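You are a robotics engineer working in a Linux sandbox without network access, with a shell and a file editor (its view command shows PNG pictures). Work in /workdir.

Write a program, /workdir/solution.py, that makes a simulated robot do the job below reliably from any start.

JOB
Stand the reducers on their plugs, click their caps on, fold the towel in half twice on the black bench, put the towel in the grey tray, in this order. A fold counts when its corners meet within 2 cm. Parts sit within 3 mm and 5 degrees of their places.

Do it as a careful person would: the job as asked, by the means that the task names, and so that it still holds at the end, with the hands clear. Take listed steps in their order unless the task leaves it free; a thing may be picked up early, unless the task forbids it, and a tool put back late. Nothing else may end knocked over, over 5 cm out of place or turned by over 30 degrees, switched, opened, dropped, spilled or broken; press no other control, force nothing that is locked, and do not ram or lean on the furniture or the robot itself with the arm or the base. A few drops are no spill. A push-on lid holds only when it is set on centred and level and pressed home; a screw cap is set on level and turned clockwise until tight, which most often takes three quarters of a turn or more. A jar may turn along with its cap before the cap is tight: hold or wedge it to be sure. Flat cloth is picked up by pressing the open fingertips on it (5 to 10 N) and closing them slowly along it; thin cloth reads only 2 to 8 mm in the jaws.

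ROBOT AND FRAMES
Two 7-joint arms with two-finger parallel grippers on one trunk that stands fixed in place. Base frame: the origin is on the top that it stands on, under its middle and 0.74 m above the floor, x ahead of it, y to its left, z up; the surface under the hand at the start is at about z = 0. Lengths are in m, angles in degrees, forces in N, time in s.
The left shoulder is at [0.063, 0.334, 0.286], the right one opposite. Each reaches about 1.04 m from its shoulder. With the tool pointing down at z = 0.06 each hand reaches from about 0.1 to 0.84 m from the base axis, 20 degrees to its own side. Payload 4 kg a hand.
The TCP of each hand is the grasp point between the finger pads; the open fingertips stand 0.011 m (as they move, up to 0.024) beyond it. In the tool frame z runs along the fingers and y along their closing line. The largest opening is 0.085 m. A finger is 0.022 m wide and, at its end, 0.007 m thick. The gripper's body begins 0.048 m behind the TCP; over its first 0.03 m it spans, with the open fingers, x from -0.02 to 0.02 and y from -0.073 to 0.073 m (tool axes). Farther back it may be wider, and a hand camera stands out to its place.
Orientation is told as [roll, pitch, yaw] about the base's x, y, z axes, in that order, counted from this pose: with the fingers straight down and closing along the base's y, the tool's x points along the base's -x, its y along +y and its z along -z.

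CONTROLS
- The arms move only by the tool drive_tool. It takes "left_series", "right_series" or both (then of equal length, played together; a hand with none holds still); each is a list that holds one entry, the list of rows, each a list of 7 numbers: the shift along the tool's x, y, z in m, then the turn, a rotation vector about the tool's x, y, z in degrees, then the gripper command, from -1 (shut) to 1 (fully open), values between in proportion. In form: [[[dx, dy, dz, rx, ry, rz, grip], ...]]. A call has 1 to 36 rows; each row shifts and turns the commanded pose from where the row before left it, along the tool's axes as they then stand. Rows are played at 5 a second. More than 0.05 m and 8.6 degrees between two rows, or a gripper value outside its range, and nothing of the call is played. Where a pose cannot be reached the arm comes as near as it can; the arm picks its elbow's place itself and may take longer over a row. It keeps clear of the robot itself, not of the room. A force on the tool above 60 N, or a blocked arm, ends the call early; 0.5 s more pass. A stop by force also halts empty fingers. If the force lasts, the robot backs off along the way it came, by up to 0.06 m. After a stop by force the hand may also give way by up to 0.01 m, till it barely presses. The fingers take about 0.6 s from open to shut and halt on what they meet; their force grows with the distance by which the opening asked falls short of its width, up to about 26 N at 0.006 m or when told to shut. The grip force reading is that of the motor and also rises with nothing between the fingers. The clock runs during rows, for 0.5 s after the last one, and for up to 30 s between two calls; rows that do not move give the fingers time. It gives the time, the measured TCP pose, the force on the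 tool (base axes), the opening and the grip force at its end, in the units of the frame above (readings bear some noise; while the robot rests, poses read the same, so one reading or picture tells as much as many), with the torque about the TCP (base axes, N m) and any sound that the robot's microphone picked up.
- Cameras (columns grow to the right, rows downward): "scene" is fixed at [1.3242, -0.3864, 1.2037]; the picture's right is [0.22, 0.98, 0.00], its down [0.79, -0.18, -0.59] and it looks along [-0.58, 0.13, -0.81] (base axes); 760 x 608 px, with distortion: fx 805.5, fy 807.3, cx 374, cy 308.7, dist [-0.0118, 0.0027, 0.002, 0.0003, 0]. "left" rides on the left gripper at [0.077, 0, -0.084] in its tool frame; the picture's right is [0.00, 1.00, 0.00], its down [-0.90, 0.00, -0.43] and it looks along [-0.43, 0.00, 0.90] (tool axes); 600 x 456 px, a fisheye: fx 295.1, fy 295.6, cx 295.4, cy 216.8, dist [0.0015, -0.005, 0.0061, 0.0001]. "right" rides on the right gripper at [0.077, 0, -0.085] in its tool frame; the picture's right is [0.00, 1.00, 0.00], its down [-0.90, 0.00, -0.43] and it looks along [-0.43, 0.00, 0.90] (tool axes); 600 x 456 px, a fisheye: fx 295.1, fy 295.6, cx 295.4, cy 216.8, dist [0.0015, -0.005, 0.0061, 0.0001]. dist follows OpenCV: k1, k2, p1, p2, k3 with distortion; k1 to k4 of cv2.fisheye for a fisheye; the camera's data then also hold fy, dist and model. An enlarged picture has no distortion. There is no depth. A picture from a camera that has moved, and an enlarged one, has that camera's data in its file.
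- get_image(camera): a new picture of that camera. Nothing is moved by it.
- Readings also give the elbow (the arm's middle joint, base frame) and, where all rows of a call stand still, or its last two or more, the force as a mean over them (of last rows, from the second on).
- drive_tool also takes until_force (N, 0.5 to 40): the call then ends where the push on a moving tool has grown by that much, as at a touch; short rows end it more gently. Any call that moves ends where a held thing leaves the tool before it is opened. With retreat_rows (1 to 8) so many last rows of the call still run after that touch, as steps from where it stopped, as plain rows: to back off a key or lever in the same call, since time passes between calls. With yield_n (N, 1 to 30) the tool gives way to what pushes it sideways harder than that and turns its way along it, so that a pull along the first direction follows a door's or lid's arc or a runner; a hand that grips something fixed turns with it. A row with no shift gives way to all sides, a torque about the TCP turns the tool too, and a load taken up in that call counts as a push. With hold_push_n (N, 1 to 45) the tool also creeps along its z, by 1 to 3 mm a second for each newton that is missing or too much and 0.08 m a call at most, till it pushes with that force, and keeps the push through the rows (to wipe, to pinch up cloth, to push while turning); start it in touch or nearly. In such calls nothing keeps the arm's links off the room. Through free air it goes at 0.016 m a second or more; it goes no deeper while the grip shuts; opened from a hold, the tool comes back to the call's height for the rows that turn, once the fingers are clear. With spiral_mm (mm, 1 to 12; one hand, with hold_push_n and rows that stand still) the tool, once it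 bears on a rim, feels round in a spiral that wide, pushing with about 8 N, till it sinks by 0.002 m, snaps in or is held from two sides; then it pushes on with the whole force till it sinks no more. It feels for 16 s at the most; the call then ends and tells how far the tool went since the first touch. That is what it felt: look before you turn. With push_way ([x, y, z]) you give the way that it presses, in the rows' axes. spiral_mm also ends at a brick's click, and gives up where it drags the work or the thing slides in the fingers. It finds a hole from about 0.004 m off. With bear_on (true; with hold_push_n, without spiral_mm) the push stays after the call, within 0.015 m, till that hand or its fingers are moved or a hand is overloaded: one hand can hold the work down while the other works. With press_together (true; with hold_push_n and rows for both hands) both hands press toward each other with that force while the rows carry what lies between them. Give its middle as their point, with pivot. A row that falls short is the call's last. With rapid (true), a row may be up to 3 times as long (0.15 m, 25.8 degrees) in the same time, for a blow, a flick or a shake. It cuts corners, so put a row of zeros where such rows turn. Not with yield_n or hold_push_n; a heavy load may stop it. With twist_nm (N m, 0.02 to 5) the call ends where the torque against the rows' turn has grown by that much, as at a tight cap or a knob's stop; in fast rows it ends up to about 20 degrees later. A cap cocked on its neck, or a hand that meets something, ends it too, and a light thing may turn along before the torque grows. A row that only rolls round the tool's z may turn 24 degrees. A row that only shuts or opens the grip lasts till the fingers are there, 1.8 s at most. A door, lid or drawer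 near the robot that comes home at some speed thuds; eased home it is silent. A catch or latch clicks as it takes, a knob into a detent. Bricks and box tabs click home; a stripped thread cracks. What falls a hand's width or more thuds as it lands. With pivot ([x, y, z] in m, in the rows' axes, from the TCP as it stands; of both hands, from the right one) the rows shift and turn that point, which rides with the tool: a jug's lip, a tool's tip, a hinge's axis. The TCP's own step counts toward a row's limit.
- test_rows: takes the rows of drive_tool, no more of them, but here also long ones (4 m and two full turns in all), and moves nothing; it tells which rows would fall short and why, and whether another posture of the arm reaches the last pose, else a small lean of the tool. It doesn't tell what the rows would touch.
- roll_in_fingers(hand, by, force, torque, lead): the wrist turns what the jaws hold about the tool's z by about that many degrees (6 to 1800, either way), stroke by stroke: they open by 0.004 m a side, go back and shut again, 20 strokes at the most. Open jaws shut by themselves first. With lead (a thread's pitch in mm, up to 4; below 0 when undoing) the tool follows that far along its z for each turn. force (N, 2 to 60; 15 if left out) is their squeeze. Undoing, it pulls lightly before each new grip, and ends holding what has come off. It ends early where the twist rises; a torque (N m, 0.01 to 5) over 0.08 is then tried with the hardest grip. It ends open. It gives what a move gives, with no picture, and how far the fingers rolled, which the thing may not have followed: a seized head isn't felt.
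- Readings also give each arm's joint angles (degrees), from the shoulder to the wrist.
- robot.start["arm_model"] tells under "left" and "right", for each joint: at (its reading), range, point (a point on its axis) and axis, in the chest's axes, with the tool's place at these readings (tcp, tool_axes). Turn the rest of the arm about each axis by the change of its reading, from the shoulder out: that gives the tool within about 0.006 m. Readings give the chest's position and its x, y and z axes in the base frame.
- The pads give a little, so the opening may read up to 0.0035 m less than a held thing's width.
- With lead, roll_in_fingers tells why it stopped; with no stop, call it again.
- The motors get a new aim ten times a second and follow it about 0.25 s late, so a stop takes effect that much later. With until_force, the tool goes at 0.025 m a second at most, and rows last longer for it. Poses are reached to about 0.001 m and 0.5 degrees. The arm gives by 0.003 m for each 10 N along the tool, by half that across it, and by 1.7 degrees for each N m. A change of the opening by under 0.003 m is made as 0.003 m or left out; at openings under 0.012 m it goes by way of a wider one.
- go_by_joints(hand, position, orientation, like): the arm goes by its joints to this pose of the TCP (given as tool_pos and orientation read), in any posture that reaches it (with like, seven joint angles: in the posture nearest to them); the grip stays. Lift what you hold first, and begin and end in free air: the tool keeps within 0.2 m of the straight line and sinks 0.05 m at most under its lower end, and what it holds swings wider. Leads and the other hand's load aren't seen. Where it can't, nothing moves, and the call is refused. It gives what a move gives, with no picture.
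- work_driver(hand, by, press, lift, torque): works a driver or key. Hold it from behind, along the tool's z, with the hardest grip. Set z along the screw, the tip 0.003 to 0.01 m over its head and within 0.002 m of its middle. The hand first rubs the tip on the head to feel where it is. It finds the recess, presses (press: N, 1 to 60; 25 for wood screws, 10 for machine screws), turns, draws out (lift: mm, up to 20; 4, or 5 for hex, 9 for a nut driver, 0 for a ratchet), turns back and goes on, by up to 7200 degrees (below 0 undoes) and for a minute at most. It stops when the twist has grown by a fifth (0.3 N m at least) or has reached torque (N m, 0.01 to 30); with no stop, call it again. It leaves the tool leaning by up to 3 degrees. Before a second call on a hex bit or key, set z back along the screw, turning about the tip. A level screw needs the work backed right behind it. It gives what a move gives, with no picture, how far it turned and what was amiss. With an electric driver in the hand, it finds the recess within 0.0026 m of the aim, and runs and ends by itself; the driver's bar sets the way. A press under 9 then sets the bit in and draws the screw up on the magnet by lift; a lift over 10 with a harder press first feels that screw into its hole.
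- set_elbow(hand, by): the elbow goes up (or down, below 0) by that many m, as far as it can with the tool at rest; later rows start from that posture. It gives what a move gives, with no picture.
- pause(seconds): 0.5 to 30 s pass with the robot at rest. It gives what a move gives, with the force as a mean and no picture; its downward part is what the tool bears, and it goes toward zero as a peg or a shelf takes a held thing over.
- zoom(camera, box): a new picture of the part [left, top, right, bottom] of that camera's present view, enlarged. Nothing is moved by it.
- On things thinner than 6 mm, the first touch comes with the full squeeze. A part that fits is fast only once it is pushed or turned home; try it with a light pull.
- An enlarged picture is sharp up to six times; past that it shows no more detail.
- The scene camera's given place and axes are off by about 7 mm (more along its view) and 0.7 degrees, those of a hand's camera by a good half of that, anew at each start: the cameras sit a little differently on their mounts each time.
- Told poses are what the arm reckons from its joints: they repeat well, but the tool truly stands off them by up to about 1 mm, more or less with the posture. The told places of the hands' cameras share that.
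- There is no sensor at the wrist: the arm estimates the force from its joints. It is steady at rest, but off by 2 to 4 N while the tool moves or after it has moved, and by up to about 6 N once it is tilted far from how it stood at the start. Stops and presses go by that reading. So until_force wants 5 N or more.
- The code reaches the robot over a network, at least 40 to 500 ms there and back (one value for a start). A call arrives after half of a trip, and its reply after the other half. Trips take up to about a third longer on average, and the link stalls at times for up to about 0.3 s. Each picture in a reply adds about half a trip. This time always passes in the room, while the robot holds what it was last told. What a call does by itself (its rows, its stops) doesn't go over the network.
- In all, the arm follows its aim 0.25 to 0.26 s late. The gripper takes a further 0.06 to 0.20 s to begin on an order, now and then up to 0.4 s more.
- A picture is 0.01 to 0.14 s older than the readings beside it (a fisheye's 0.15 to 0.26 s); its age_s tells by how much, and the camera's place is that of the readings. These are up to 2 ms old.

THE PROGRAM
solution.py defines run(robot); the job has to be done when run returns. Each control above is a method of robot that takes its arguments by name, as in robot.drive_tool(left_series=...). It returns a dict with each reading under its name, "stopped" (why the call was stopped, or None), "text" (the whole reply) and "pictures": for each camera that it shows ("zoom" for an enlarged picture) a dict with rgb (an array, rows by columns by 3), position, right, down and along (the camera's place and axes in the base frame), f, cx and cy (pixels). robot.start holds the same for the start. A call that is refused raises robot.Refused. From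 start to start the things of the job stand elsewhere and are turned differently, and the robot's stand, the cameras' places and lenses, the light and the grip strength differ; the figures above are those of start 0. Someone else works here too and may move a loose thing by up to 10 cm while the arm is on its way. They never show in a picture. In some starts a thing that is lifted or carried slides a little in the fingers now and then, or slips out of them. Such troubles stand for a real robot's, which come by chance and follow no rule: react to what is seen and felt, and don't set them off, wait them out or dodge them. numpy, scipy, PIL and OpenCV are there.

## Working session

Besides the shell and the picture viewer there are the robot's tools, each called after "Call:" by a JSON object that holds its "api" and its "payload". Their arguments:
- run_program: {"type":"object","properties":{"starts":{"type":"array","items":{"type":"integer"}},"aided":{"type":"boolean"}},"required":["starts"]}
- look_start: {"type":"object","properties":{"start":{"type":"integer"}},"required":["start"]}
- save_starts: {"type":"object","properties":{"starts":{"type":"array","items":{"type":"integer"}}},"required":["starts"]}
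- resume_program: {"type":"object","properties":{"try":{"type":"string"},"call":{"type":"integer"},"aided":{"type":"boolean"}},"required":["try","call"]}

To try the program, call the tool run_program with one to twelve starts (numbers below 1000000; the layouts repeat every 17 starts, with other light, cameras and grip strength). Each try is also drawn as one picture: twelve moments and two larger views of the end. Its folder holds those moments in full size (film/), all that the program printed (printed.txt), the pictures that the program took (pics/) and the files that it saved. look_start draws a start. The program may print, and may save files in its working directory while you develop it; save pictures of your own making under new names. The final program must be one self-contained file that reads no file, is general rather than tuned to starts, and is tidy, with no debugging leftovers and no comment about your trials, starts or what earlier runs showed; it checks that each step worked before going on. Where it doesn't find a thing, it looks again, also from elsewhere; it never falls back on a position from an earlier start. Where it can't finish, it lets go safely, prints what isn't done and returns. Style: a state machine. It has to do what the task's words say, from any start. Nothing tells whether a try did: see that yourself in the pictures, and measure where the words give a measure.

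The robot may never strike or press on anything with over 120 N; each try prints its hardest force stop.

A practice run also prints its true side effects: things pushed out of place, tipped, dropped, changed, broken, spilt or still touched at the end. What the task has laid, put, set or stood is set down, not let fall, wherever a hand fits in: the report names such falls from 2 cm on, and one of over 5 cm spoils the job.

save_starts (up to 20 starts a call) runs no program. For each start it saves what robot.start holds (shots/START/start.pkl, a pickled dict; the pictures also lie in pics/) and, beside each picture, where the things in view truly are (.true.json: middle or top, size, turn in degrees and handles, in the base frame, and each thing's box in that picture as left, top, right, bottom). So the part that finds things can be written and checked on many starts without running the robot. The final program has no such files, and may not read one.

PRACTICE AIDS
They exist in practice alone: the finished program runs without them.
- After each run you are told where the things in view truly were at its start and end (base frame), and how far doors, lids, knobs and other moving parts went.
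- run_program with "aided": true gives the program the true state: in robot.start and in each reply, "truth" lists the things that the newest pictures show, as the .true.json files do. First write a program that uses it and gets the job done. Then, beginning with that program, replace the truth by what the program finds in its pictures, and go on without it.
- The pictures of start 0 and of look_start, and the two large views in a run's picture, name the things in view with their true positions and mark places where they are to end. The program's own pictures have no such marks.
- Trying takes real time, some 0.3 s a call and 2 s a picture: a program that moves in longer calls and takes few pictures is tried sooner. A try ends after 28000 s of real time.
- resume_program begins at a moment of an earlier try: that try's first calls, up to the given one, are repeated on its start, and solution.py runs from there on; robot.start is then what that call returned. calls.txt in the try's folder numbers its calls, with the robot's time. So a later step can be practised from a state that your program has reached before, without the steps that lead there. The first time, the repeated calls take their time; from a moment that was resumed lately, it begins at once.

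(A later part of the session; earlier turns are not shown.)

```bash
cd /workdir; cat dev/src/50_towel.py dev/src/25_cloth.py
```

```text
# ---------------------------------------------------------------- working the towel

SIDES = {"left": 1.0, "right": -1.0}
BACK_TO_BACK = {"left": 180.0, "right": 0.0}
CLOSE = 0.2
BITE = 0.033
HELD_WIDTH = 0.0004
FIRM_WIDTH = 0.0013
NIP_OPENING = 0.034
RIDGE_INSETS = (0.007, 0.02)


@dataclass
class Pinch:
    """Where the fingertips gather cloth, the direction in which they close, and their opening before and after.

    The hand drifts by so much along that direction while they close.
    """
    place: np.ndarray
    closing: float
    opening: float = 0.044
    gathered: float = 0.013
    level: float = 0.002
    force: float = 6.0
    drift: float = 0.0
    rise: float = 0.005

    @classmethod
    def at_tip(cls, tip):
        """One finger stays put on the cloth while the other sweeps the tip against it."""
        thick = tip.flaw > 1.5
        return cls(tip.place + (BITE - 0.022) * tip.inward, bearing(tip.inward), gathered=0.012 * thick, level=0.004, drift=0.022 - 0.006 * thick)

    @classmethod
    def on_top(cls, tip):
        """Both fingers stand on the cloth, and so take its top layer alone."""
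        return cls(tip.place + 0.04 * tip.inward, bearing(tip.inward), opening=0.04)

    @property
    def end(self):
        return self.place + self.drift * heading(self.closing)


@dataclass
class Drape:
    """Cloth between two hands: their gap, and its corners once it is laid, ahead of and beside their middle."""
    gap: float
    corners: np.ndarray
    to_fold: bool = False

    @classmethod
    def of(cls, gap, hang, lead, front, back, to_fold=False):
        return cls(gap, np.array([[-hang, -back / 2], [lead, -front / 2], [lead, front / 2], [-hang, back / 2]]), to_fold)

    @property
    def hang(self):
        return -self.corners[0, 0]


def border(corners, count=6):
    """Points along the sides of a polygon, and its middle."""
    return np.concatenate([*np.linspace(corners, np.roll(corners, -1, 0), count, endpoint=False), [corners.mean(0)]])


def fold_pinches(corners, insets=(0.011, 0.011), **how):
    """The pinches at the middles of a rectangle's long sides, by which it is lifted to fold it."""
    corners = long_side_first(corners)
    middles = (corners[[0, 2]] + corners[[1, 3]]) / 2
    line = unit(middles[1] - middles[0])
    return [Pinch(middles[0] + insets[0] * line, bearing(line) + 90, **how), Pinch(middles[1] - insets[1] * line, bearing(line) + 90, **how)]


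class Cloth:
    """Takes, carries and lays cloth with one hand or two."""

    def __init__(self, body, room):
        self.body, self.room = body, room
        self.hands = []
        self.turns = {}
        self.under_way = False
        between = np.arange(*sorted(in_frame(room.brink, thing)[0] for thing in (room.plate, room.tray)), 0.015)
        places = on_bench(room.brink, grid(between, np.arange(0.015, 0.5, 0.015)).reshape(-1, 2))
        self.places = places[room.clearance(places) > 0.01]
        widest = between[room.clearance(on_bench(room.brink, grid(between, [0.26])[:, 0])).argmax()]
        self.home = np.r_[on_bench(room.brink, [widest, 0.13]), wrap(room.brink[2])]

    # ------------------------------------------------------------ planning

    def pinch_poses(self, hand, pinch, other, yaws=None):
        """The easiest pose for the pinch at each yaw, by default with the camera to either side, and its strain."""
        middle = self.body.middle_yaw(hand, pinch.place)
        options = grid(yaws or middle + (pinch.closing - 90 - middle) % 180 + [-180, 0], np.arange(-36.0, 37.0, 4.0))
        heights = pinch.level + 0.011 * np.sin(np.radians(np.abs(options[..., 1])))
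        poses = np.concatenate([at_height(np.broadcast_to(pinch.place, options.shape), heights), options, 0 * options[..., :1]], -1)
        poses = advanced(poses, -tip_reach(pinch.opening))
        strains = self.room.strain(hand, poses, pinch.opening, other=other) + np.abs(options[..., 1]) / 4
        lifted = self.body.holding_poses(hand, np.tile(at_height(pinch.place, 0.16), (len(options), 1)), options[:, 0, 0])
        strains += 1500 * np.maximum(0.005 - self.room.gaps(hand, lifted, 0.0, other=other)[0], 0.0)[:, None]
        return [(row[strain.argmin()], strain.min()) for row, strain in zip(poses, strains)]

    def pair_options(self, pinches):
        """The ways to make two pinches at once, the easiest first: strain, and for each hand its pinch and pose."""
        room, found = self.room, []
        for shared in (dict(zip(HANDS, pinches)), dict(zip(HANDS, pinches[::-1]))):
            line = shared["left"].place - shared["right"].place
            angle, width = self.pair_angle(line), shared["left"].opening
            choices = [self.pinch_poses(hand, shared[hand], room.park_pose(fellow(hand)), [angle + BACK_TO_BACK[hand]] if norm(line) < CLOSE else None)
                       for hand in HANDS]
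            for (left, left_strain), (right, right_strain) in itertools.product(*choices):
                poses = {"left": left, "right": right}
                gap = room.gaps("left", np.array([left, shifted(left, [0, 0, 0.06]), shifted(left, [0, 0, 0.12])]), width,
                                other=np.array([right, right, shifted(right, [0, 0, 0.12])]))[0].min()
                crowded = max(min(room.gaps("left", left, width, other=room.park_pose("right"))[0], 0.02) - gap, 0.0)
                strain = left_strain + right_strain + 400 * crowded + 100 * (gap < 0) + ((angle - self.home[2]) / 70) ** 4
                for hand in HANDS:
                    strain += ((poses[hand][3] + self.home[2] - angle - self.body.middle_yaw(hand, self.home)) / 150) ** 8
                found.append((strain, shared, poses))
        return sorted(found, key=lambda option: option[0])

    def rough_strain(self, left, right):
        """A quick guess at the strain of pinching at these places."""
        strain, angle = 0.0, self.pair_angle(left - right)
        for hand, places in zip(HANDS, (left, right)):
            wound = (angle + BACK_TO_BACK[hand] - self.body.middle_yaw(hand, places)) * (norm(left - right) < CLOSE)
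            strain += np.abs(self.body.tilt(hand, at_height(places, 0.05))) / 4 + (wound / 145) ** 8 + 100 * (np.abs(wound) > 190)
        return strain + ((angle - self.home[2]) / 70) ** 4

    def pair_angle(self, line):
        """The direction of a line from the right hand to the left, within half a turn of the bench's edge."""
        return self.home[2] + wrap(bearing(line) - self.home[2])

    def turns_of(self, poses):
        """Each hand's yaw against the line between the hands."""
        tips = {hand: advanced(poses[hand], tip_reach(0.0)) for hand in HANDS}
        return {hand: poses[hand][3] - self.pair_angle(tips["left"] - tips["right"]) for hand in HANDS}

    def pair_tips(self, spans, hand):
        """A hand's fingertips for spans, which are [x, y, z, angle, gap] of the line between the two hands."""
        return at_height(spans[..., :2] + SIDES[hand] * spans[..., 4:] / 2 * heading(spans[..., 3]), spans[..., 2])

    def pair_poses(self, spans, turns):
        return {hand: self.body.holding_poses(hand, self.pair_tips(spans, hand), spans[..., 3] + turns[hand]) for hand in HANDS}

    def lay_spans(self, ends, sense, drape, drag):
        """The spans of lays that end at these [x, y, way]; sense is 1 where the left hand is to the right of the way."""
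        hang = drape.hang
        steps = np.array([(hang + drag + 0.02, hang + 0.03), (hang + drag - 0.03, hang - 0.02), (0.02 + drag / 2, 0.03), (0.0, 0.008)])
        spans = np.zeros((len(ends), len(steps), 5))
        spans[..., :2] = on_bench(ends[:, None], steps[:, :1] * [-1, 0])
        spans[..., 2], spans[..., 3], spans[..., 4] = steps[:, 1], ends[:, 2:] - 90 * sense, drape.gap
        return spans

    def edge_spans(self, ends, slant, drape):
        """The spans of lays that draw the hanging cloth in over the bench's front edge, at first with this slant to it."""
        spans = self.lay_spans(ends, 1, drape, 0.0)
        way = (ends[:, 2] + self.home[2] + 90 + slant) / 2
        depth = in_frame(self.room.brink, ends)[:, 1] + 0.04 + drape.gap / 2 * abs(np.sin(np.radians(slant)))
        spans[:, :2, :2] = (ends[:, :2] - heading(way) * (depth / np.sin(np.radians(way - self.home[2])))[:, None])[:, None]
        spans[:, :2, 3] = self.home[2] + slant
        spans[:, 1:3, 2] = 0.012
        return spans

    def lay_costs(self, ends, spans, drape, turns):
        """A quick guess at the strain of these lays, and of the pinches that follow them."""
        body, room = self.body, self.room
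        cost = 3 * norm(ends[:, :2] - self.home[:2])
        for hand in HANDS:
            tips = self.pair_tips(spans, hand)
            wound = np.abs(spans[..., 3] + turns[hand] - body.middle_yaw(hand, tips)).max(1)
            balls, radii, _ = room.balls(hand, body.holding_poses(hand, tips[:, -1], spans[:, -1, 3] + turns[hand]), 0.03)
            crowded = np.maximum(0.03 - (room.to_leaflet(balls) - radii).min(1), 0)
            cramped = sum(np.maximum(0.19 - norm(tips[:, -1, :2] - foot[:2]), 0) for foot in body.shoulder.values())
            cost += (np.abs(body.tilt(hand, tips)).max(1) / 25) ** 3 + (wound / 140) ** 8 + 400 * crowded + 100 * cramped
        if drape.to_fold:
            first, second = (on_bench(ends, pinch.place) for pinch in fold_pinches(drape.corners))
            cost += np.minimum(self.rough_strain(first, second), self.rough_strain(second, first)) / 2
        return cost

    def roomy_ends(self, way, drape):
        """Ends [x, y, way] of lays that leave room round the cloth, and a cost for the lack of it."""
        ends = np.c_[self.places, np.full(len(self.places), way)]
        clear = self.room.clearance(on_bench(ends[:, None], border(drape.corners))).min(1)
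        roomy = np.argsort(norm(ends[:, :2] - self.home[:2]) - 20 * np.minimum(clear, 0.04))[:200]
        return ends[roomy], 60 * np.maximum(0.05 - clear[roomy], 0) + 400 * np.maximum(0.015 - clear[roomy], 0)

    def plan_lay(self, drape, turns, sense, drag=0.04):
        """Lays from above, the easiest first: their strain, their end [x, y, way] and their spans."""
        swept = np.linspace(drape.corners[0], drape.corners[3], 6) - [drag + 0.02, 0]
        lays = []
        for turn in np.arange(-90.0, 91.0, 7.5):
            ends, cost = self.roomy_ends(self.home[2] + turn + 90 * sense, drape)
            behind = self.room.clearance(on_bench(ends[:, None], swept), overhang=0.03).min(1)
            lays.append((cost + 150 * np.maximum(0.01 - behind, 0) + (turn / 80) ** 2, ends, self.lay_spans(ends, sense, drape, drag)))
        return self.easiest(lays, drape, turns)

    def plan_edge_lay(self, drape, turns):
        """Lays over the bench's front edge, the easiest first."""
        lays = []
        for slant, turn in itertools.product((0.0, -8.0, 8.0, -16.0), (0.0, -20.0, 10.0, 20.0, 30.0) if drape.to_fold else (0.0,)):
            ends, cost = self.roomy_ends(self.home[2] + slant + turn + 90, drape)
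            spans = self.edge_spans(ends, slant, drape)
            swept = np.linspace(spans[:, 1], spans[:, -1], 5, axis=1)
            swept[..., 4] = 2 * drape.corners[2, 1]
            beside = np.min([self.room.clearance(self.pair_tips(swept, hand)[..., :2], overhang=1.0).min(1) for hand in HANDS], 0)
            lays.append((cost + 300 * np.maximum(0.025 - beside, 0) + (slant / 10) ** 2 + (turn / 25) ** 2, ends, spans))
        return self.easiest(lays, drape, turns)

    def easiest(self, lays, drape, turns):
        """The best lays of these sets, each given as costs, ends and spans."""
        found, best = [], []
        for cost, ends, spans in lays:
            cost = cost + self.lay_costs(ends, spans, drape, turns)
            found.append((cost.min(), ends[cost.argmin()], spans[cost.argmin()]))
        for cost, end, spans in sorted(found, key=lambda lay: lay[0])[:12]:
            if len(best) > 2 and min(lay[0] for lay in best) < cost:
                break
            cost += self.span_strain(np.r_[spans, [spans[1:3].mean(0), shifted(spans[-1], [0, 0, 0.12])]], turns)
            if drape.to_fold:
                cost += self.pair_options(fold_pinches(on_bench(end, drape.corners), RIDGE_INSETS))[0][0] / 2
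            best.append((cost, end, spans))
        return sorted(best, key=lambda lay: lay[0])

    def span_strain(self, spans, turns):
        """How near the arms come to things, to each other and to their limits at these spans."""
        poses, strain = self.pair_poses(spans, turns), 0.0
        for hand in HANDS:
            gap, slack = (each.min() for each in self.room.gaps(hand, poses[hand], 0.03, other=poses[fellow(hand)]))
            strain += 400 * max(0.015 - gap, 0) + 400 * max(-slack, 0) + 50 * (min(gap, slack) < 0)
        return strain

    # ------------------------------------------------------------ doing

    def held_by(self):
        return [hand for hand in self.hands if self.body.width(hand) > HELD_WIDTH]

    def check_hold(self):
        if self.held_by() != self.hands:
            raise Trouble("the towel has slipped out of the fingers")

    def hover(self, pinches, poses):
        for hand in sorted(poses, reverse=True):
            self.room.travel(hand, shifted(poses[hand], [0, 0, 0.07]), 0.13, pinches[hand].opening)

    def pinch(self, pinches, poses, least):
        """Gather cloth under the fingertips, squeeze it and lift it a little; returns the hands that have at least this much."""
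        body, force = self.body, min(pinches[hand].force for hand in poses)
        body.move({hand: shifted(pose, [0, 0, 0.018]) for hand, pose in poses.items()}, speed=0.15)
        body.move(poses, speed=0.06)
        body.bear_down(poses, force)
        dbg('  pressed', *[x for h in poses for x in (h[0], body.pose(h), body.force(h))])
        body.move({hand: shifted(body.pose(hand), pinches[hand].end - pinches[hand].place) for hand in poses},
                  openings={hand: pinches[hand].gathered for hand in poses}, least=max(5, int(max(pinches[hand].opening for hand in poses) / 0.009)), hold_push_n=force, rest=0)
        if any(pinches[hand].gathered for hand in poses):
            body.move({hand: shifted(body.pose(hand), [0, 0, pinches[hand].rise]) for hand in poses}, rest=0)
            body.grip({hand: 0.0 for hand in poses}, rest=0)
        body.move({hand: shifted(body.pose(hand), [0, 0, 0.012]) for hand in poses}, speed=0.1, rest=0)
        got = [hand for hand in poses if body.width(hand) > least]
        dbg('  pinched', got, [body.width(h) * 1e3 for h in poses])
        self.note_grip(got)
        return got

    def note_grip(self, hands):
        self.hands = [hand for hand in HANDS if hand in self.hands + hands]
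        if len(self.hands) == 2:
            self.turns = self.turns_of({hand: self.body.pose(hand) for hand in HANDS})

    def nip(self, hand, place, yaw):
        """Shut the fingers on a ridge of cloth, just over the bench and leaning clear of the other hand; returns their width."""
        body, leans = self.body, np.arange(-34.0, 35.0, 2.0)
        tips = np.c_[at_height(np.tile(place, (len(leans), 1)), 0.004 + 0.011 * np.sin(np.radians(np.abs(leans)))), np.full(len(leans), yaw), leans, 0 * leans]
        gap, slack = self.room.gaps(hand, advanced(tips, -tip_reach(0.0)), NIP_OPENING)
        tips = tips[np.argmin(np.abs(leans) + 4000 * np.maximum(0.002 - np.minimum(gap, slack), 0.0))]
        pose, now = advanced(tips, -tip_reach(NIP_OPENING)), body.pose(hand)
        if body.opening[hand] < 0.02:
            body.grip({hand: NIP_OPENING}, rest=0)
            path = [shifted(now, [0, 0, 0.008]), shifted(pose, [0, 0, 0.008]), pose]
        else:
            path = [shifted(pose, [*(0.4 * (now - pose)[:2]), 0.055]), shifted(pose, [0, 0, 0.04]), pose]
        body.move({hand: path}, openings={hand: NIP_OPENING}, speed=0.1, rest=0)
        body.move({hand: advanced(tips, -tip_reach(0.0))}, openings={hand: 0.0}, least=5)
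        dbg('  nipped', body.pose(hand), body.width(hand) * 1e3, body.reading['stopped'])
        dbg_cloth(body, 'nip')
        return body.width(hand)

    def span(self):
        left, right = (self.body.tips(hand) for hand in HANDS)
        return np.r_[(left + right) / 2, self.pair_angle(left - right), norm((left - right)[:2])]

    def track(self, spans, step):
        """Spans that lead in even steps from the present one through these."""
        track = [self.span()]
        for span in spans:
            change = span - track[-1]
            length = norm(change[:3]) + abs(np.radians(change[3]) * span[4] / 2) + abs(change[4]) / 2
            track += list(np.linspace(track[-1], span, 1 + max(1, int(np.ceil(length / step))))[1:])
        return np.array(track[1:])

    def carry(self, spans, speed, **options):
        """Take the line between the two hands through these spans."""
        track = self.track(spans, 0.2 * speed)
        self.follow(self.pair_poses(track, self.turns), speed, **options)
        dbg('  carried', self.span(), 'miss', (self.span() - spans[-1]) * [1e3, 1e3, 1e3, 1, 1e3], [self.body.width(h) * 1e3 for h in HANDS])

    def follow(self, paths, speed, **options):
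        """Take the hands that hold the cloth along these paths, and go on from where they are if they stop short."""
        body = self.body
        for _ in range(3):
            stopped = body.move(paths, speed=1.5 * speed, **options)
            self.check_hold()
            misses = np.max([norm((path - body.pose(hand)) * [1, 1, 1, 0.001, 0.001, 0.001]) for hand, path in paths.items()], 0)
            if misses[-1] < 0.02:
                return
            dbg('  stuck', misses.argmin(), len(misses), misses.min(), stopped, dbg_why(body))
            paths = {hand: path[min(misses.argmin() + 1, len(path) - 1):] for hand, path in paths.items()}
            for hand in paths:
                body.elbow_up(hand)
        raise Trouble("the arms don't get where the towel is to go")

    def draw(self, hand, tips, yaws, speed=0.12):
        """Take one hand's fingertips through these points, at these yaws."""
        track, self.under_way = [np.r_[self.body.tips(hand), self.body.pose(hand)[3]]], True
        for goal in np.c_[tips, yaws]:
            length = max(norm(goal[:3] - track[-1][:3]) / (0.2 * speed), abs(goal[3] - track[-1][3]) / 7, 1)
            track += list(np.linspace(track[-1], goal, 1 + int(np.ceil(length)))[1:])
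        track = np.array(track[1:])
        self.follow({hand: self.body.holding_poses(hand, track[:, :3], track[:, 3])}, speed)
        dbg('  drawn', self.body.pose(hand), 'miss', (self.body.tips(hand) - track[-1, :3]) * 1e3, self.body.width(hand) * 1e3)

    def hang(self, hand, tips, yaw):
        """Lift the cloth with one hand to this point, by a way that the arm can go."""
        body = self.body
        now, goal = np.r_[body.tips(hand), body.pose(hand)[3]], np.r_[tips, yaw]
        ways = []
        for shift, rise, turn in itertools.product((0.5, 0.2, 0.0, 0.8), (0.62, 0.3, 0.0), (1.0, 0.0)):
            between = now + [shift, shift, rise, turn] * (goal - now)
            track = np.r_[np.linspace(now, between, 7)[1:], np.linspace(between, goal, 7)[1:]]
            poses = body.holding_poses(hand, track[:, :3], track[:, 3])
            slack = np.minimum(*self.room.gaps(hand, poses, 0.03))
            ways.append((400 * np.maximum(0.015 - slack, 0).mean() + abs(shift - 0.5) - rise - turn / 2, between, poses))
        ways.sort(key=lambda way: way[0])
        between = next((way for way in ways[:8] if body.reaches({hand: way[2]})), ways[0])[1]
        self.draw(hand, [between[:3], tips], [between[3], yaw], speed=0.15)

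    def way_to(self, spans):
        """A span by way of which the arms can take the cloth to these, or None."""
        span, ways = self.span(), []
        for shift, turn, rise in itertools.product((0.0, 0.35, 0.7), (0.0, 0.5, 1.0), (0.8, 0.4)):
            between = span + [shift, shift, rise, turn, 1.0] * (spans[0] - span)
            ways.append((self.span_strain(self.track([between, spans[0]], 0.06), self.turns) + 2 * shift + turn + 4 * (0.8 - rise), between))
        for _, between in sorted(ways, key=lambda way: way[0])[:6]:
            if self.body.reaches(self.pair_poses(self.track([between, *spans], 0.075)[:36], self.turns)):
                return between
        return None

    def lay(self, between, spans, speed):
        """Lift the cloth until it hangs, take it to the first of these spans, and lay it along the others."""
        self.under_way = True
        dbg('  via', between)
        self.carry([between, spans[0]], 0.14, rest=4)
        dbg_cloth(self.body, 'hang')
        self.carry(spans[1:], speed)
        self.under_way = False
        dbg_cloth(self.body, 'laid')

    def release(self, hands, opening=0.03):
        body, self.hands = self.body, [hand for hand in self.hands if hand not in hands]
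        body.grip({hand: opening for hand in hands})
        body.move({hand: [shifted(body.pose(hand), [0, 0, rise]) for rise in (0.03, 0.1)] for hand in hands}, speed=0.14, rest=0)
# ---------------------------------------------------------------- the towel's outline

@dataclass
class Tip:
    """A point at which the towel's outline turns; its flaw is small where it looks like a flat corner."""
    place: np.ndarray
    inward: np.ndarray
    flaw: float


def fit_line(points):
    """A point and the direction of the line through these points."""
    line = cv2.fitLine(np.float32(points) * 1000, cv2.DIST_HUBER, 1.0, 0.01, 0.01).ravel().astype(float)
    return line[2:] / 1000, line[:2] * np.sign(line[:2] @ (points[-1] - points[0]))


def crossing(first, second):
    (a, along_a), (b, along_b) = first, second
    slant = along_a @ across(along_b)
    return a + along_a * ((b - a) @ across(along_b)) / (slant if abs(slant) > 0.05 else 0.05)


def long_side_first(corners):
    sides = norm(np.roll(corners, -1, 0) - corners)
    return np.roll(corners, -int(sides[1::2].sum() > sides[::2].sum()), 0)


class Outline:
    """The towel as a picture shows it from above: points round it, counterclockwise and one STEP apart."""
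    STEP = 0.002

    def __init__(self, view, points, hidden):
        self.view, self.points, self.hidden = view, points, hidden
        self.area = cv2.contourArea(np.float32(points))
        self.middle = (points.min(0) + points.max(0)) / 2

    @classmethod
    def find(cls, view, level=0.003):
        green = view.colours["green"]
        excess = cv2.GaussianBlur((green * (view.bright + 15)).astype(np.float32), (0, 0), 0.5)
        share = excess / np.maximum(cv2.dilate(excess, np.ones((5, 5), np.uint8)), 4.0)
        plan = Plan((-0.15, -0.95), (1.0, 0.45), 0.001)
        green, share, clear = plan.lay(view, level, green, share, view.clear)
        cloth = cv2.morphologyEx(np.uint8((green > 0.045) & (share > 0.45) & (clear > 0.99)), cv2.MORPH_CLOSE, np.ones((5, 5), np.uint8))
        labels, count = ndimage.label(cloth)
        sure = np.bincount(labels[green > 0.12], minlength=count + 2)[1:]
        if sure.max() * plan.step ** 2 < 0.002:
            return None
        border = max(cv2.findContours(np.uint8(labels == 1 + sure.argmax()), cv2.RETR_EXTERNAL, cv2.CHAIN_APPROX_NONE)[0], key=len)
        border = ndimage.gaussian_filter1d(plan.place(border[:, 0, ::-1]), 1.5, axis=0, mode="wrap")
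        if cv2.contourArea(np.float32(border), oriented=True) < 0:
            border = border[::-1]
        length = np.r_[0, np.cumsum(norm(np.diff(border, axis=0)))]
        points = np.stack([np.interp(np.arange(0, length[-1], cls.STEP), length, axis) for axis in border.T], -1)
        return cls(view, points, plan.read(cv2.erode(clear, np.ones((9, 9), np.uint8)), points) < 0.99)

    def stretch(self, index, near, far):
        """The points from near to far along the outline from this one; backward where these are negative."""
        steps = np.arange(round(abs(near) / self.STEP), round(abs(far) / self.STEP) + 1)
        return self.points[(index + int(np.sign(far)) * steps) % len(self.points)]

    def covers(self, places):
        """How far inside the outline these places lie."""
        border = np.float32(self.points * 1000)
        return np.array([cv2.pointPolygonTest(border, (1000 * x, 1000 * y), True) for x, y in np.reshape(places, (-1, 2))]) / 1000

    def tips(self):
        """The outline's tips, the most corner-like first."""
        span = int(0.024 / self.STEP)
        ahead, behind = (unit(np.roll(self.points, shift, 0) - self.points) for shift in (-span, span))
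        angle = (bearing(behind) - bearing(ahead)) % 360
        tips = []
        for index in np.flatnonzero((angle < 140) & (angle <= ndimage.minimum_filter1d(angle, 2 * span, mode="wrap")) & ~self.hidden):
            sides = [self.stretch(index, 0.008, far) for far in (0.05, -0.05)]
            lines = [fit_line(side) for side in sides]
            bent = max(np.abs((side - point) @ across(along)).max() for side, (point, along) in zip(sides, lines))
            square = abs((bearing(lines[1][1]) - bearing(lines[0][1])) % 360 - 90)
            blunt = norm(crossing(*lines) - self.points[index])
            flaw = square / 15 + bent / 0.004 + max(blunt - 0.003, 0) / 0.006
            tips.append(Tip(self.points[index], unit(ahead[index] + behind[index]), float(flaw)))
        return sorted(tips, key=lambda tip: tip.flaw)

    def quadrangle(self):
        """The corners of the quadrangle that the outline follows, with a long side first, and how far its sides stray from it."""
        corners = cv2.boxPoints(cv2.minAreaRect(np.float32(self.points * 1000))).astype(float) / 1000
        for _ in range(2):
            ends = np.sort(norm(self.points - corners[:, None]).argmin(1))
            lengths = (np.roll(ends, -1) - ends) % len(self.points) * self.STEP
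            sides = [self.stretch(end, min(0.026, length / 3), max(length - 0.026, 2 * length / 3, self.STEP)) for end, length in zip(ends, lengths)]
            lines = [fit_line(side) for side in sides]
            corners = np.array([crossing(lines[k - 1], lines[k]) for k in range(4)])
        stray = max(np.abs((side - point) @ across(along)).max() for side, (point, along) in zip(sides, lines))
        return long_side_first(corners), stray
```

```bash
cd /workdir; cat dev/src/60_fold.py; sed -n 103,125p dev/src/30_body.py
```

```text
SHAPES = (np.array([0.393, 0.2935]), np.array([0.294, 0.196]), np.array([0.198, 0.151]))
TWO_LAYERS = 0.0031
TRAIL = 0.135
STOW_BITE = 0.003


class Folder:
    """Spreads the towel, folds it and draws it into the tray."""

    def __init__(self, body, room):
        self.body, self.room = body, room
        self.cloth = Cloth(body, room)
        self.outline = None
        self.expected = on_bench(self.cloth.home, 0.12 * SQUARE + [0.0, 0.14])
        self.folds = 0
        self.laid_by = np.zeros((0, 2))
        self.heartward = np.zeros(2)

    # ------------------------------------------------------------ seeing it

    def look(self, hand, spare):
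        """The towel's outline, seen from above where it is expected, with so much to spare."""
        places = self.expected + 1.4 * spare * unit(self.expected - self.expected.mean(0))
        return Outline.find(self.room.look_over(hand, places), 0.002 + 0.0015 * self.folds)

    def survey(self):
        """Look at the whole towel, with both hands off it."""
        self.room.park("left")
        for spare in (0.025, 0.04, 0.06, 0.12):
            outline = self.look("right", spare)
            seen = outline or Outline.find(self.body.view("scene"))
            if seen is not None:
                points = seen.points + 0.05 * seen.hidden[:, None] * unit(seen.points - seen.middle)
                self.expected = points[(points @ ring(12).T).argmax(0)]
            if outline is not None and not outline.hidden.any():
                break
        if outline is None or in_frame(self.room.brink, outline.points)[:, 1].max() < 0.0:
            raise Trouble("the towel isn't seen on the bench")
        self.outline = outline
        dbg_cloth(self.body, 'survey')
        dbg_outline(outline)

    def misfit(self):
        """By how much the outline's sides differ from those that the towel should have by now, and how blunt each corner is."""
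        corners, stray = self.outline.quadrangle()
        sides = norm(np.roll(corners, -1, 0) - corners) - np.tile(SHAPES[self.folds], 2)
        diagonals = norm(corners[:2] - corners[2:])
        blunt = -self.outline.covers(corners)
        dbg('  shape', self.folds, 'sides', sides * 1e3, 'skew', (diagonals[0] - diagonals[1]) * 1e3, 'stray', stray * 1e3, 'blunt', blunt * 1e3, corners)
        return max(stray, np.abs(sides).max() / 1.5, abs(diagonals[0] - diagonals[1]) / 2), blunt

    def in_tray(self):
        return np.abs(in_frame(self.room.tray, self.outline.points)).max() < TRAY_HALF

    def check_unmoved(self, hand, pinch):
        """See from the hand that hovers over a pinch that the towel still lies as it did."""
        seen = Outline.find(self.body.view(hand), 0.002 + 0.0015 * self.folds)
        if seen is not None:
            heaped = not self.folds and self.outline.area < 0.8 * SHAPES[0].prod()
            near = seen.points[~seen.hidden & (norm(seen.points - pinch.place) < (0.03 if heaped else 0.2))][::3]
            beyond = np.percentile(-self.outline.covers(near), 75) if len(near) else 0.0
            dbg('  unmoved?', hand, beyond * 1e3, seen.covers(pinch.end)[0] * 1e3, len(near))
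            if beyond < (0.02 if heaped else 0.012) and seen.covers(pinch.end)[0] > 0.0:
                return
        raise Trouble("the towel is no longer where it was")

    # ------------------------------------------------------------ taking and laying it

    def take(self, pinches, poses):
        """Make these pinches; a hand that gets no cloth tries again, wider and farther in."""
        body, cloth = self.body, self.cloth
        cloth.hover(pinches, poses)
        for hand in poses:
            self.check_unmoved(hand, pinches[hand])
        for least in (FIRM_WIDTH, FIRM_WIDTH, HELD_WIDTH):
            got = cloth.pinch(pinches, poses, least)
            for hand in poses:
                dbg_cloth(self.body, 'pinch', hand)
            poses = {hand: pose for hand, pose in poses.items() if hand not in got}
            if not poses:
                return
            for hand in poses:
                pinch = pinches[hand]
                inward = heading(pinch.closing) if pinch.drift else unit(self.outline.middle - pinch.place)
                pinch.opening += 0.008
                pinch.force += 2.0
                pinch.drift += 0.004 * bool(pinch.drift)
                poses[hand] = shifted(poses[hand], 0.003 * inward)
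            body.grip({hand: 0.03 for hand in poses}, rest=0)
            body.move({hand: shifted(pose, [0, 0, 0.03]) for hand, pose in poses.items()}, openings={hand: pinches[hand].opening for hand in poses})
        raise Trouble("the fingers get no hold of the towel")

    def lay(self, drape, sense=None):
        """Lay the cloth that both hands hold: from above in this sense, or else over the bench's front edge."""
        cloth = self.cloth
        lays = cloth.plan_lay(drape, cloth.turns, sense) if sense else cloth.plan_edge_lay(drape, cloth.turns)
        for cost, end, spans in lays[:4]:
            between = cloth.way_to(spans)
            dbg('  lay', cost, end, drape.gap, between is not None)
            if between is not None:
                break
        else:
            _, end, spans = lays[0]
            between = cloth.span() + [0.0, 0.0, 0.8, 0.0, 1.0] * (spans[0] - cloth.span())
        self.expected = on_bench(end, drape.corners)
        self.laid_by = np.array([cloth.pair_tips(spans[-1], hand)[:2] for hand in HANDS])
        cloth.lay(between, spans, 0.1 if sense else 0.08)

    def put_down(self):
        """Lay whatever the hands still hold of the towel on the bench, and let it go."""
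        body, room, cloth = self.body, self.room, self.cloth
        cloth.hands = cloth.held_by()
        keeper = max(cloth.hands, key=lambda hand: min(room.gaps(hand, body.pose(hand), 0.0)), default=None) if cloth.under_way else None
        for hand in HANDS:
            if hand != keeper and body.opening[hand] < 0.02:
                cloth.release([hand], 0.05)
        if keeper:
            room.ease(keeper)
            self.draw_out(keeper, 0.012)
            cloth.release([keeper], 0.05)
        cloth.under_way = False

    # ------------------------------------------------------------ spreading it

    def take_tip(self, hands, worth, pinch_at=Pinch.at_tip):
        """Pinch the outline's best tip with one of these hands; returns that hand."""
        body, cloth = self.body, self.cloth
        options = []
        for tip, hand in itertools.product(self.outline.tips(), hands):
            other = body.pose(fellow(hand)) if cloth.hands else self.room.park_pose(fellow(hand))
            options += [(strain / 3 - worth(tip, hand, pose), tip, hand, pose)
                        for pose, strain in cloth.pinch_poses(hand, pinch_at(tip), other) if strain < 100]
        if not options:
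            raise Trouble("no tip of the towel can be reached")
        cost, tip, hand, pose = min(options, key=lambda option: option[0])
        dbg('  tip', hand, tip.place, tip.flaw, cost, pose)
        if not cloth.hands:
            self.room.park(fellow(hand))
        self.take({hand: pinch_at(tip)}, {hand: pose})
        return hand

    def draw_out(self, hand, height):
        """Let the towel hang from this hand and lay it out lengthwise; the hand ends at this height, still holding it."""
        body, cloth, home = self.body, self.cloth, self.cloth.home
        self.room.park(fellow(hand))
        way = SIDES[hand] * heading(home[2])
        start = home[:2] - way * min((0.13, 0.08, 0.03), key=lambda back: max(body.tilt(hand, at_height(home[:2] - back * way, 0.47)), 40) - back)
        yaws = home[2] + 90.0 + 180.0 * np.arange(-2, 3)
        yaw = yaws[np.abs(yaws - body.middle_yaw(hand, home)).argmin()]
        cloth.hang(hand, at_height(start, 0.47), yaw)
        dbg_cloth(body, 'hung')
        cloth.draw(hand, [at_height(start + (0.4 if height > 0.08 else 0.3) * way, height)], [yaw])
        cloth.under_way = height > 0.08
        self.expected = start + 0.1 * way + (SQUARE * [0.17, 0.11]) @ np.array([way, across(way)])

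    def look_while_holding(self, holder):
        self.outline = self.look(fellow(holder), 0.02)
        if self.outline is None:
            raise Trouble("the towel isn't seen")
        dbg_cloth(self.body, 'held')
        dbg_outline(self.outline)

    def take_any_tip(self):
        """Take the heap by a tip that stands out of it; returns the hand that has it."""
        return self.take_tip(HANDS, lambda tip, hand, pose: norm(tip.place - self.outline.middle) / 0.04 - min(tip.flaw, 4.0))

    def take_top_corner(self):
        """Take a badly folded towel by an open corner of its top layer; returns the hand that has it."""
        return self.take_tip(HANDS, lambda tip, hand, pose: (self.outline.middle - tip.place) @ self.heartward / 0.01, Pinch.on_top)

    def take_far_end(self, holder):
        """With the free hand, take the end of the drawn-out towel that is farthest from the other, which is a corner."""
        def worth(tip, hand, pose):
            wound = pose[3] - self.body.middle_yaw(hand, self.cloth.home)
            return norm(tip.place - self.body.tips(holder)[:2]) / 0.015 - min(tip.flaw, 4.0) - (wound / 120) ** 4

        self.look_while_holding(holder)
        self.take_tip([fellow(holder)], worth)

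    def lay_by_diagonal(self):
        """Lay the towel down by the two far ends that the hands hold, so that its other corners show."""
        gap = min(self.cloth.span()[4] + 0.025, 0.42)
        self.lay(Drape.of(gap, 0.25, 0.02, gap + 0.05, 0.22), -1)

    def edge_doubt(self, first, second):
        """How unlike the ends of one edge these tips are, with the towel to the left of the way from the first to the second."""
        chord = second.place - first.place
        short = SHAPES[0] - norm(chord)
        slants = np.abs(wrap(bearing([first.inward, second.inward]) - bearing(chord) - [45, 135]))
        return np.where(short > 0, short / 0.015, -short / 0.006).min() + np.sum(np.minimum([first.flaw, second.flaw], 3.0) + (slants / 18) ** 2)

    def plan_edge(self, first, second, poses, flip=False):
        """The strain, the drape and the sense of a lay by the edge between these tips, which the hands pinch at these poses."""
        chord = second.place - first.place
        width, length = SHAPES[0][::1 if norm(chord) > 0.33 else -1]
        lead = BITE / np.sqrt(2)
        drape = Drape.of(min(width, norm(chord) + 0.012) - 2 * lead - 0.003, length - lead - 0.004, lead, width, width, to_fold=True)
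        sense = np.sign((poses["right"] - poses["left"])[:2] @ chord) * (-1 if flip else 1)
        return self.cloth.plan_lay(drape, self.cloth.turns_of(poses), sense)[0][0], drape, sense

    def take_neighbour(self, holder):
        """With the free hand, take a corner next to the one that the other holds; returns the drape and the sense of their lay."""
        body, cloth, hand = self.body, self.cloth, fellow(holder)
        held, plans = body.tips(holder)[:2], []
        for tip, side in itertools.product(self.outline.tips(), (1, -1)):
            inward = heading(bearing(tip.place - held) + 49 * side)
            ends = (Tip(held - BITE * inward, inward, 0.0), tip)[::side]
            doubt = self.edge_doubt(*ends)
            for pose, strain in cloth.pinch_poses(hand, Pinch.at_tip(tip), body.pose(holder)) if doubt < 8.5 else ():
                if strain < 100:
                    lay, drape, sense = self.plan_edge(*ends, {holder: body.pose(holder), hand: pose})
                    dbg('  neighbour', tip.place, norm(ends[0].place - ends[1].place), 'doubt', doubt, 'strain', strain, 'lay', lay, sense)
                    plans.append((1.5 * doubt + (strain + lay) / 4, tip, pose, drape, sense))
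        if not plans or min(plan[0] for plan in plans) > 30:
            return None
        _, tip, pose, drape, sense = min(plans, key=lambda plan: plan[0])
        self.take({hand: Pinch.at_tip(tip)}, {hand: pose})
        return drape, sense

    def take_edge(self, flip, shun):
        """Take the towel by the best of its edges; returns the drape and the sense of the lay. Tips that it was last laid by count shun against."""
        edges = [(self.edge_doubt(*ends), ends) for ends in itertools.permutations(self.outline.tips(), 2)]
        edges = [(doubt + shun * sum(np.any(norm(self.laid_by - tip.place) < 0.06) for tip in ends), ends) for doubt, ends in edges if doubt < 6.5]
        best = 24.0, None
        for doubt, ends in sorted(edges, key=lambda edge: edge[0])[:4]:
            for strain, pinches, poses in self.cloth.pair_options([Pinch.at_tip(tip) for tip in ends])[:3]:
                if doubt + strain / 4 < best[0]:
                    lay, drape, sense = self.plan_edge(*ends, poses, flip)
                    dbg('  edge', ends[0].place, ends[1].place, norm(ends[0].place - ends[1].place), 'doubt', doubt, 'strain', strain, 'lay', lay, sense)
                    if doubt + (strain + lay) / 4 < best[0]:
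                        best = doubt + (strain + lay) / 4, (pinches, poses, drape, sense)
        if best[1] is None:
            return None
        self.take(*best[1][:2])
        return best[1][2:]

    # ------------------------------------------------------------ folding it

    def smooth(self):
        """Press the towel's own corners flat; those of the spread towel are first stroked outward, just over the cloth."""
        body, room, strokes = self.body, self.room, []
        corners, level = self.corners(), 0.004 + 0.006 * self.folds + 0.004 * self.in_tray()
        for k in (range(4), (2, 3), [(corners @ self.heartward).argmin()])[self.folds]:
            inward = unit(unit(corners[k - 1] - corners[k]) + unit(corners[(k + 1) % 4] - corners[k]))
            press = Pinch(corners[k] + (0.01 + 0.003 * self.folds) * inward, bearing(inward), opening=0.0, level=level)
            options = [(strain, hand, pose) for hand in HANDS for pose, strain in self.cloth.pinch_poses(hand, press, room.park_pose(fellow(hand)))]
            strain, hand, pose = min(options, key=lambda option: option[0] + 10 * (option[1] == "left"))
            dbg('  stroke', k, hand, strain, pose)
            if strain < 100:
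                strokes.append((hand, shifted(pose, (0.0 if self.folds else 0.055) * inward), pose))
        for hand, start, end in sorted(strokes, key=lambda stroke: stroke[0], reverse=True):
            room.park(fellow(hand))
            room.travel(hand, shifted(start, [0, 0, 0.03]), 0.07, 0.0)
            body.move({hand: [start, end]}, speed=0.06, rest=0)
            body.push_down(hand, 10.0, 6)
            body.lift(hand, 0.04)
        dbg_cloth(body, 'smoothed')

    def corners(self):
        """The outline's corners, so ordered that the first side is the long one nearest to the folds."""
        corners = self.outline.quadrangle()[0]
        return np.roll(corners, 2 * int((corners[2] - corners[0] + corners[3] - corners[1]) @ self.heartward > 0), 0)

    def take_ridge(self, pinches, poses, closed):
        """Take the half-folded towel by both layers.

        One hand pinches the closed edge and raises a ridge there; the other nips that ridge
        step by step, which leads it on through both layers to the open edge.
        """
        body, cloth, hand = self.body, self.cloth, fellow(closed)
        start, end = pinches[closed].place, pinches[hand].place
        outward = unit(end - start)
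        cloth.hover(pinches, poses)
        self.take({closed: pinches[closed]}, {closed: poses[closed]})
        low = body.pose(closed)
        for draw in (0.004, 0.016, 0.028):
            drawn = shifted(low, -draw * outward)
            body.move({closed: [shifted(body.pose(closed), [0, 0, 0.03]), shifted(drawn, [0, 0, 0.03]), shifted(drawn, [0, 0, 0.002])]}, speed=0.06, rest=0)
            cloth.check_hold()
            for reach in (0.07, 0.12, norm(end - start)):
                if cloth.nip(hand, start + (reach - draw) * outward, poses[hand][3]) < TWO_LAYERS:
                    break
            else:
                body.move({hand: raised(body.pose(hand), body.pose(closed)[2])}, rest=0)
                cloth.note_grip([hand])
                return
            body.grip({hand: NIP_OPENING}, rest=0)
            body.move({hand: shifted(poses[hand], [0, 0, 0.07])}, speed=0.1, rest=0)
        raise Trouble("the fingers don't get both layers of the towel")

    def fold(self):
        """Lift the towel by the middles of its long sides, so that its halves hang together, and lay it down."""
        cloth, second = self.cloth, self.folds == 1
        corners = self.corners()
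        pinches = fold_pinches(corners, RIDGE_INSETS, opening=0.053, gathered=0.01, rise=0.0015) if second else fold_pinches(corners)
        length, width = SHAPES[self.folds]
        lead = 0.022 if second else 0.018
        drape = Drape.of(norm(pinches[0].place - pinches[1].place) + (-0.002 if second else 0.002), length / 2 - lead, lead, width, width, to_fold=not second)
        plans = []
        for strain, shared, poses in cloth.pair_options(pinches)[:3]:
            if not plans or strain < min(plan[0] for plan in plans):
                plans.append((strain + cloth.plan_edge_lay(drape, cloth.turns_of(poses))[0][0], shared, poses))
        cost, shared, poses = min(plans, key=lambda plan: plan[0])
        dbg('  fold', [p[0] for p in plans], poses['left'], poses['right'])
        closed = next(hand for hand in HANDS if shared[hand] is pinches[0])
        if second:
            self.take_ridge(shared, poses, closed)
        else:
            self.take(shared, poses)
        self.lay(drape)
        self.heartward = unit((self.laid_by[HANDS.index(closed)] if second else self.laid_by.mean(0)) - self.expected.mean(0))
        cloth.release(HANDS, 0.04 if second else 0.03)
        self.folds += 1

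    # ------------------------------------------------------------ putting it away

    def route(self, start, way):
        """[x, y, z, direction] of the grip that swings the folded towel round, draws it over the tray's rim and lays it inside."""
        tray = self.room.tray
        pivot, goal = on_bench(start, [-TRAIL, 0.0]), tray[:2] - 0.04 * heading(way)
        course = start[2] + wrap(bearing(goal - pivot) - start[2])
        swing = np.c_[np.tile(pivot, (7, 1)), np.linspace(start[2], course, 7)]
        left = np.linspace(norm(goal - pivot), 0.0, 13)[1:]
        run = np.c_[goal - left[:, None] * heading(course), course + np.interp(left, [0.02, 0.16], [wrap(way - course), 0.0])]
        bodies = np.r_[swing, run]
        places = on_bench(bodies, [TRAIL, 0.0])
        heights = np.interp(np.abs(in_frame(tray, places)).max(1) - TRAY_HALF, [0.03, 0.09], [0.05, 0.015])
        heights[-len(left):] = np.minimum(heights[-len(left):], np.interp(left, [0.0, 0.03, 0.08], [0.016, 0.036, 0.05]))
        return np.c_[places, heights, bodies[:, 2]]

    def stow(self):
        """Take the folded towel by the corner at which both folds meet, and draw it into the tray."""
        body, room, cloth = self.body, self.room, self.cloth
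        corners = self.outline.quadrangle()[0]
        heart = ((corners - corners.mean(0)) @ self.heartward).argmax()
        inward = unit(corners[heart - 2] - corners[heart])
        pinch = Pinch.at_tip(Tip(self.outline.points[norm(self.outline.points - corners[heart]).argmin()] + STOW_BITE * inward, inward, 2.0))
        start = np.r_[pinch.end, bearing(-inward)]
        rim = in_frame(start, border(corners))
        plans = []
        for hand in HANDS:
            away = room.park_pose(fellow(hand))
            for (pose, strain), way in itertools.product(cloth.pinch_poses(hand, pinch, away), room.tray[2] + np.arange(45, 360, 90)):
                route = self.route(start, way)
                turned = abs(route[-1, 3] - route[6, 3])
                clear = room.clearance(on_bench(route[:7, None, [0, 1, 3]], rim), 0.03).min()
                route[:, 3] += pose[3] - start[2]
                poses = body.holding_poses(hand, route[:, :3], route[:, 3])
                cost = strain + room.strain(hand, poses, 0.04, other=away).max() + norm(poses[:, 4:]).max() / 4 + 600 * max(0.01 - clear, 0)
                plans.append((cost + (turned / 20) ** 2, hand, pose, route))
        cost, hand, pose, route = min(plans, key=lambda plan: plan[0])
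        dbg('  stow', sorted(p[0] for p in plans)[:3], hand, pose, route[6], route[-1])
        room.park(fellow(hand))
        self.take({hand: pinch}, {hand: pose})
        cloth.draw(hand, route[:7, :3], route[:7, 3], speed=0.08)
        dbg_cloth(body, 'lined')
        cloth.draw(hand, route[7:, :3], route[7:, 3], speed=0.08)
        dbg_cloth(body, 'in')
        cloth.under_way = False
        cloth.release([hand], 0.04)
        self.expected = on_bench(room.tray, TRAY_HALF * SQUARE)
        self.heartward = heading(route[-1, 3] + start[2] - pose[3])
        return rows

    def move(self, paths, speed=0.2, openings=None, rest=1, least=1, **options):
        """Drive each hand through its poses, leg by leg and together, then stand still for some rows.

        Openings are reached gradually over the first leg. Returns why the call was stopped, if it was.
        """
        paths = {hand: np.atleast_2d(np.array(path, float)) for hand, path in paths.items()}
        tracks = {hand: [self.pose(hand)] for hand in paths}
        grips = {hand: [] for hand in paths}
        for leg in range(len(next(iter(paths.values())))):
            steps = {hand: paths[hand][leg] - tracks[hand][-1] for hand in paths}
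            count = max(max(norm(step[:3]) / (0.2 * speed), norm(step[3:]) / 8.0) for step in steps.values())
            count = max(int(np.ceil(count - 1e-6)), least)
            for hand, step in steps.items():
                wanted = (openings or {}).get(hand, self.opening[hand])
                tracks[hand] += list(tracks[hand][-1] + np.outer(np.arange(1, count + 1) / count, step))
                grips[hand] += list(np.linspace(self.opening[hand], wanted, count + 1)[1:])
                self.opening[hand] = wanted
        rows = {hand: self.rows(track + track[-1:] * rest, grips[hand] + grips[hand][-1:] * rest) for hand, track in tracks.items()}
        return self.play(rows, **options)

    def reaches(self, paths):
```

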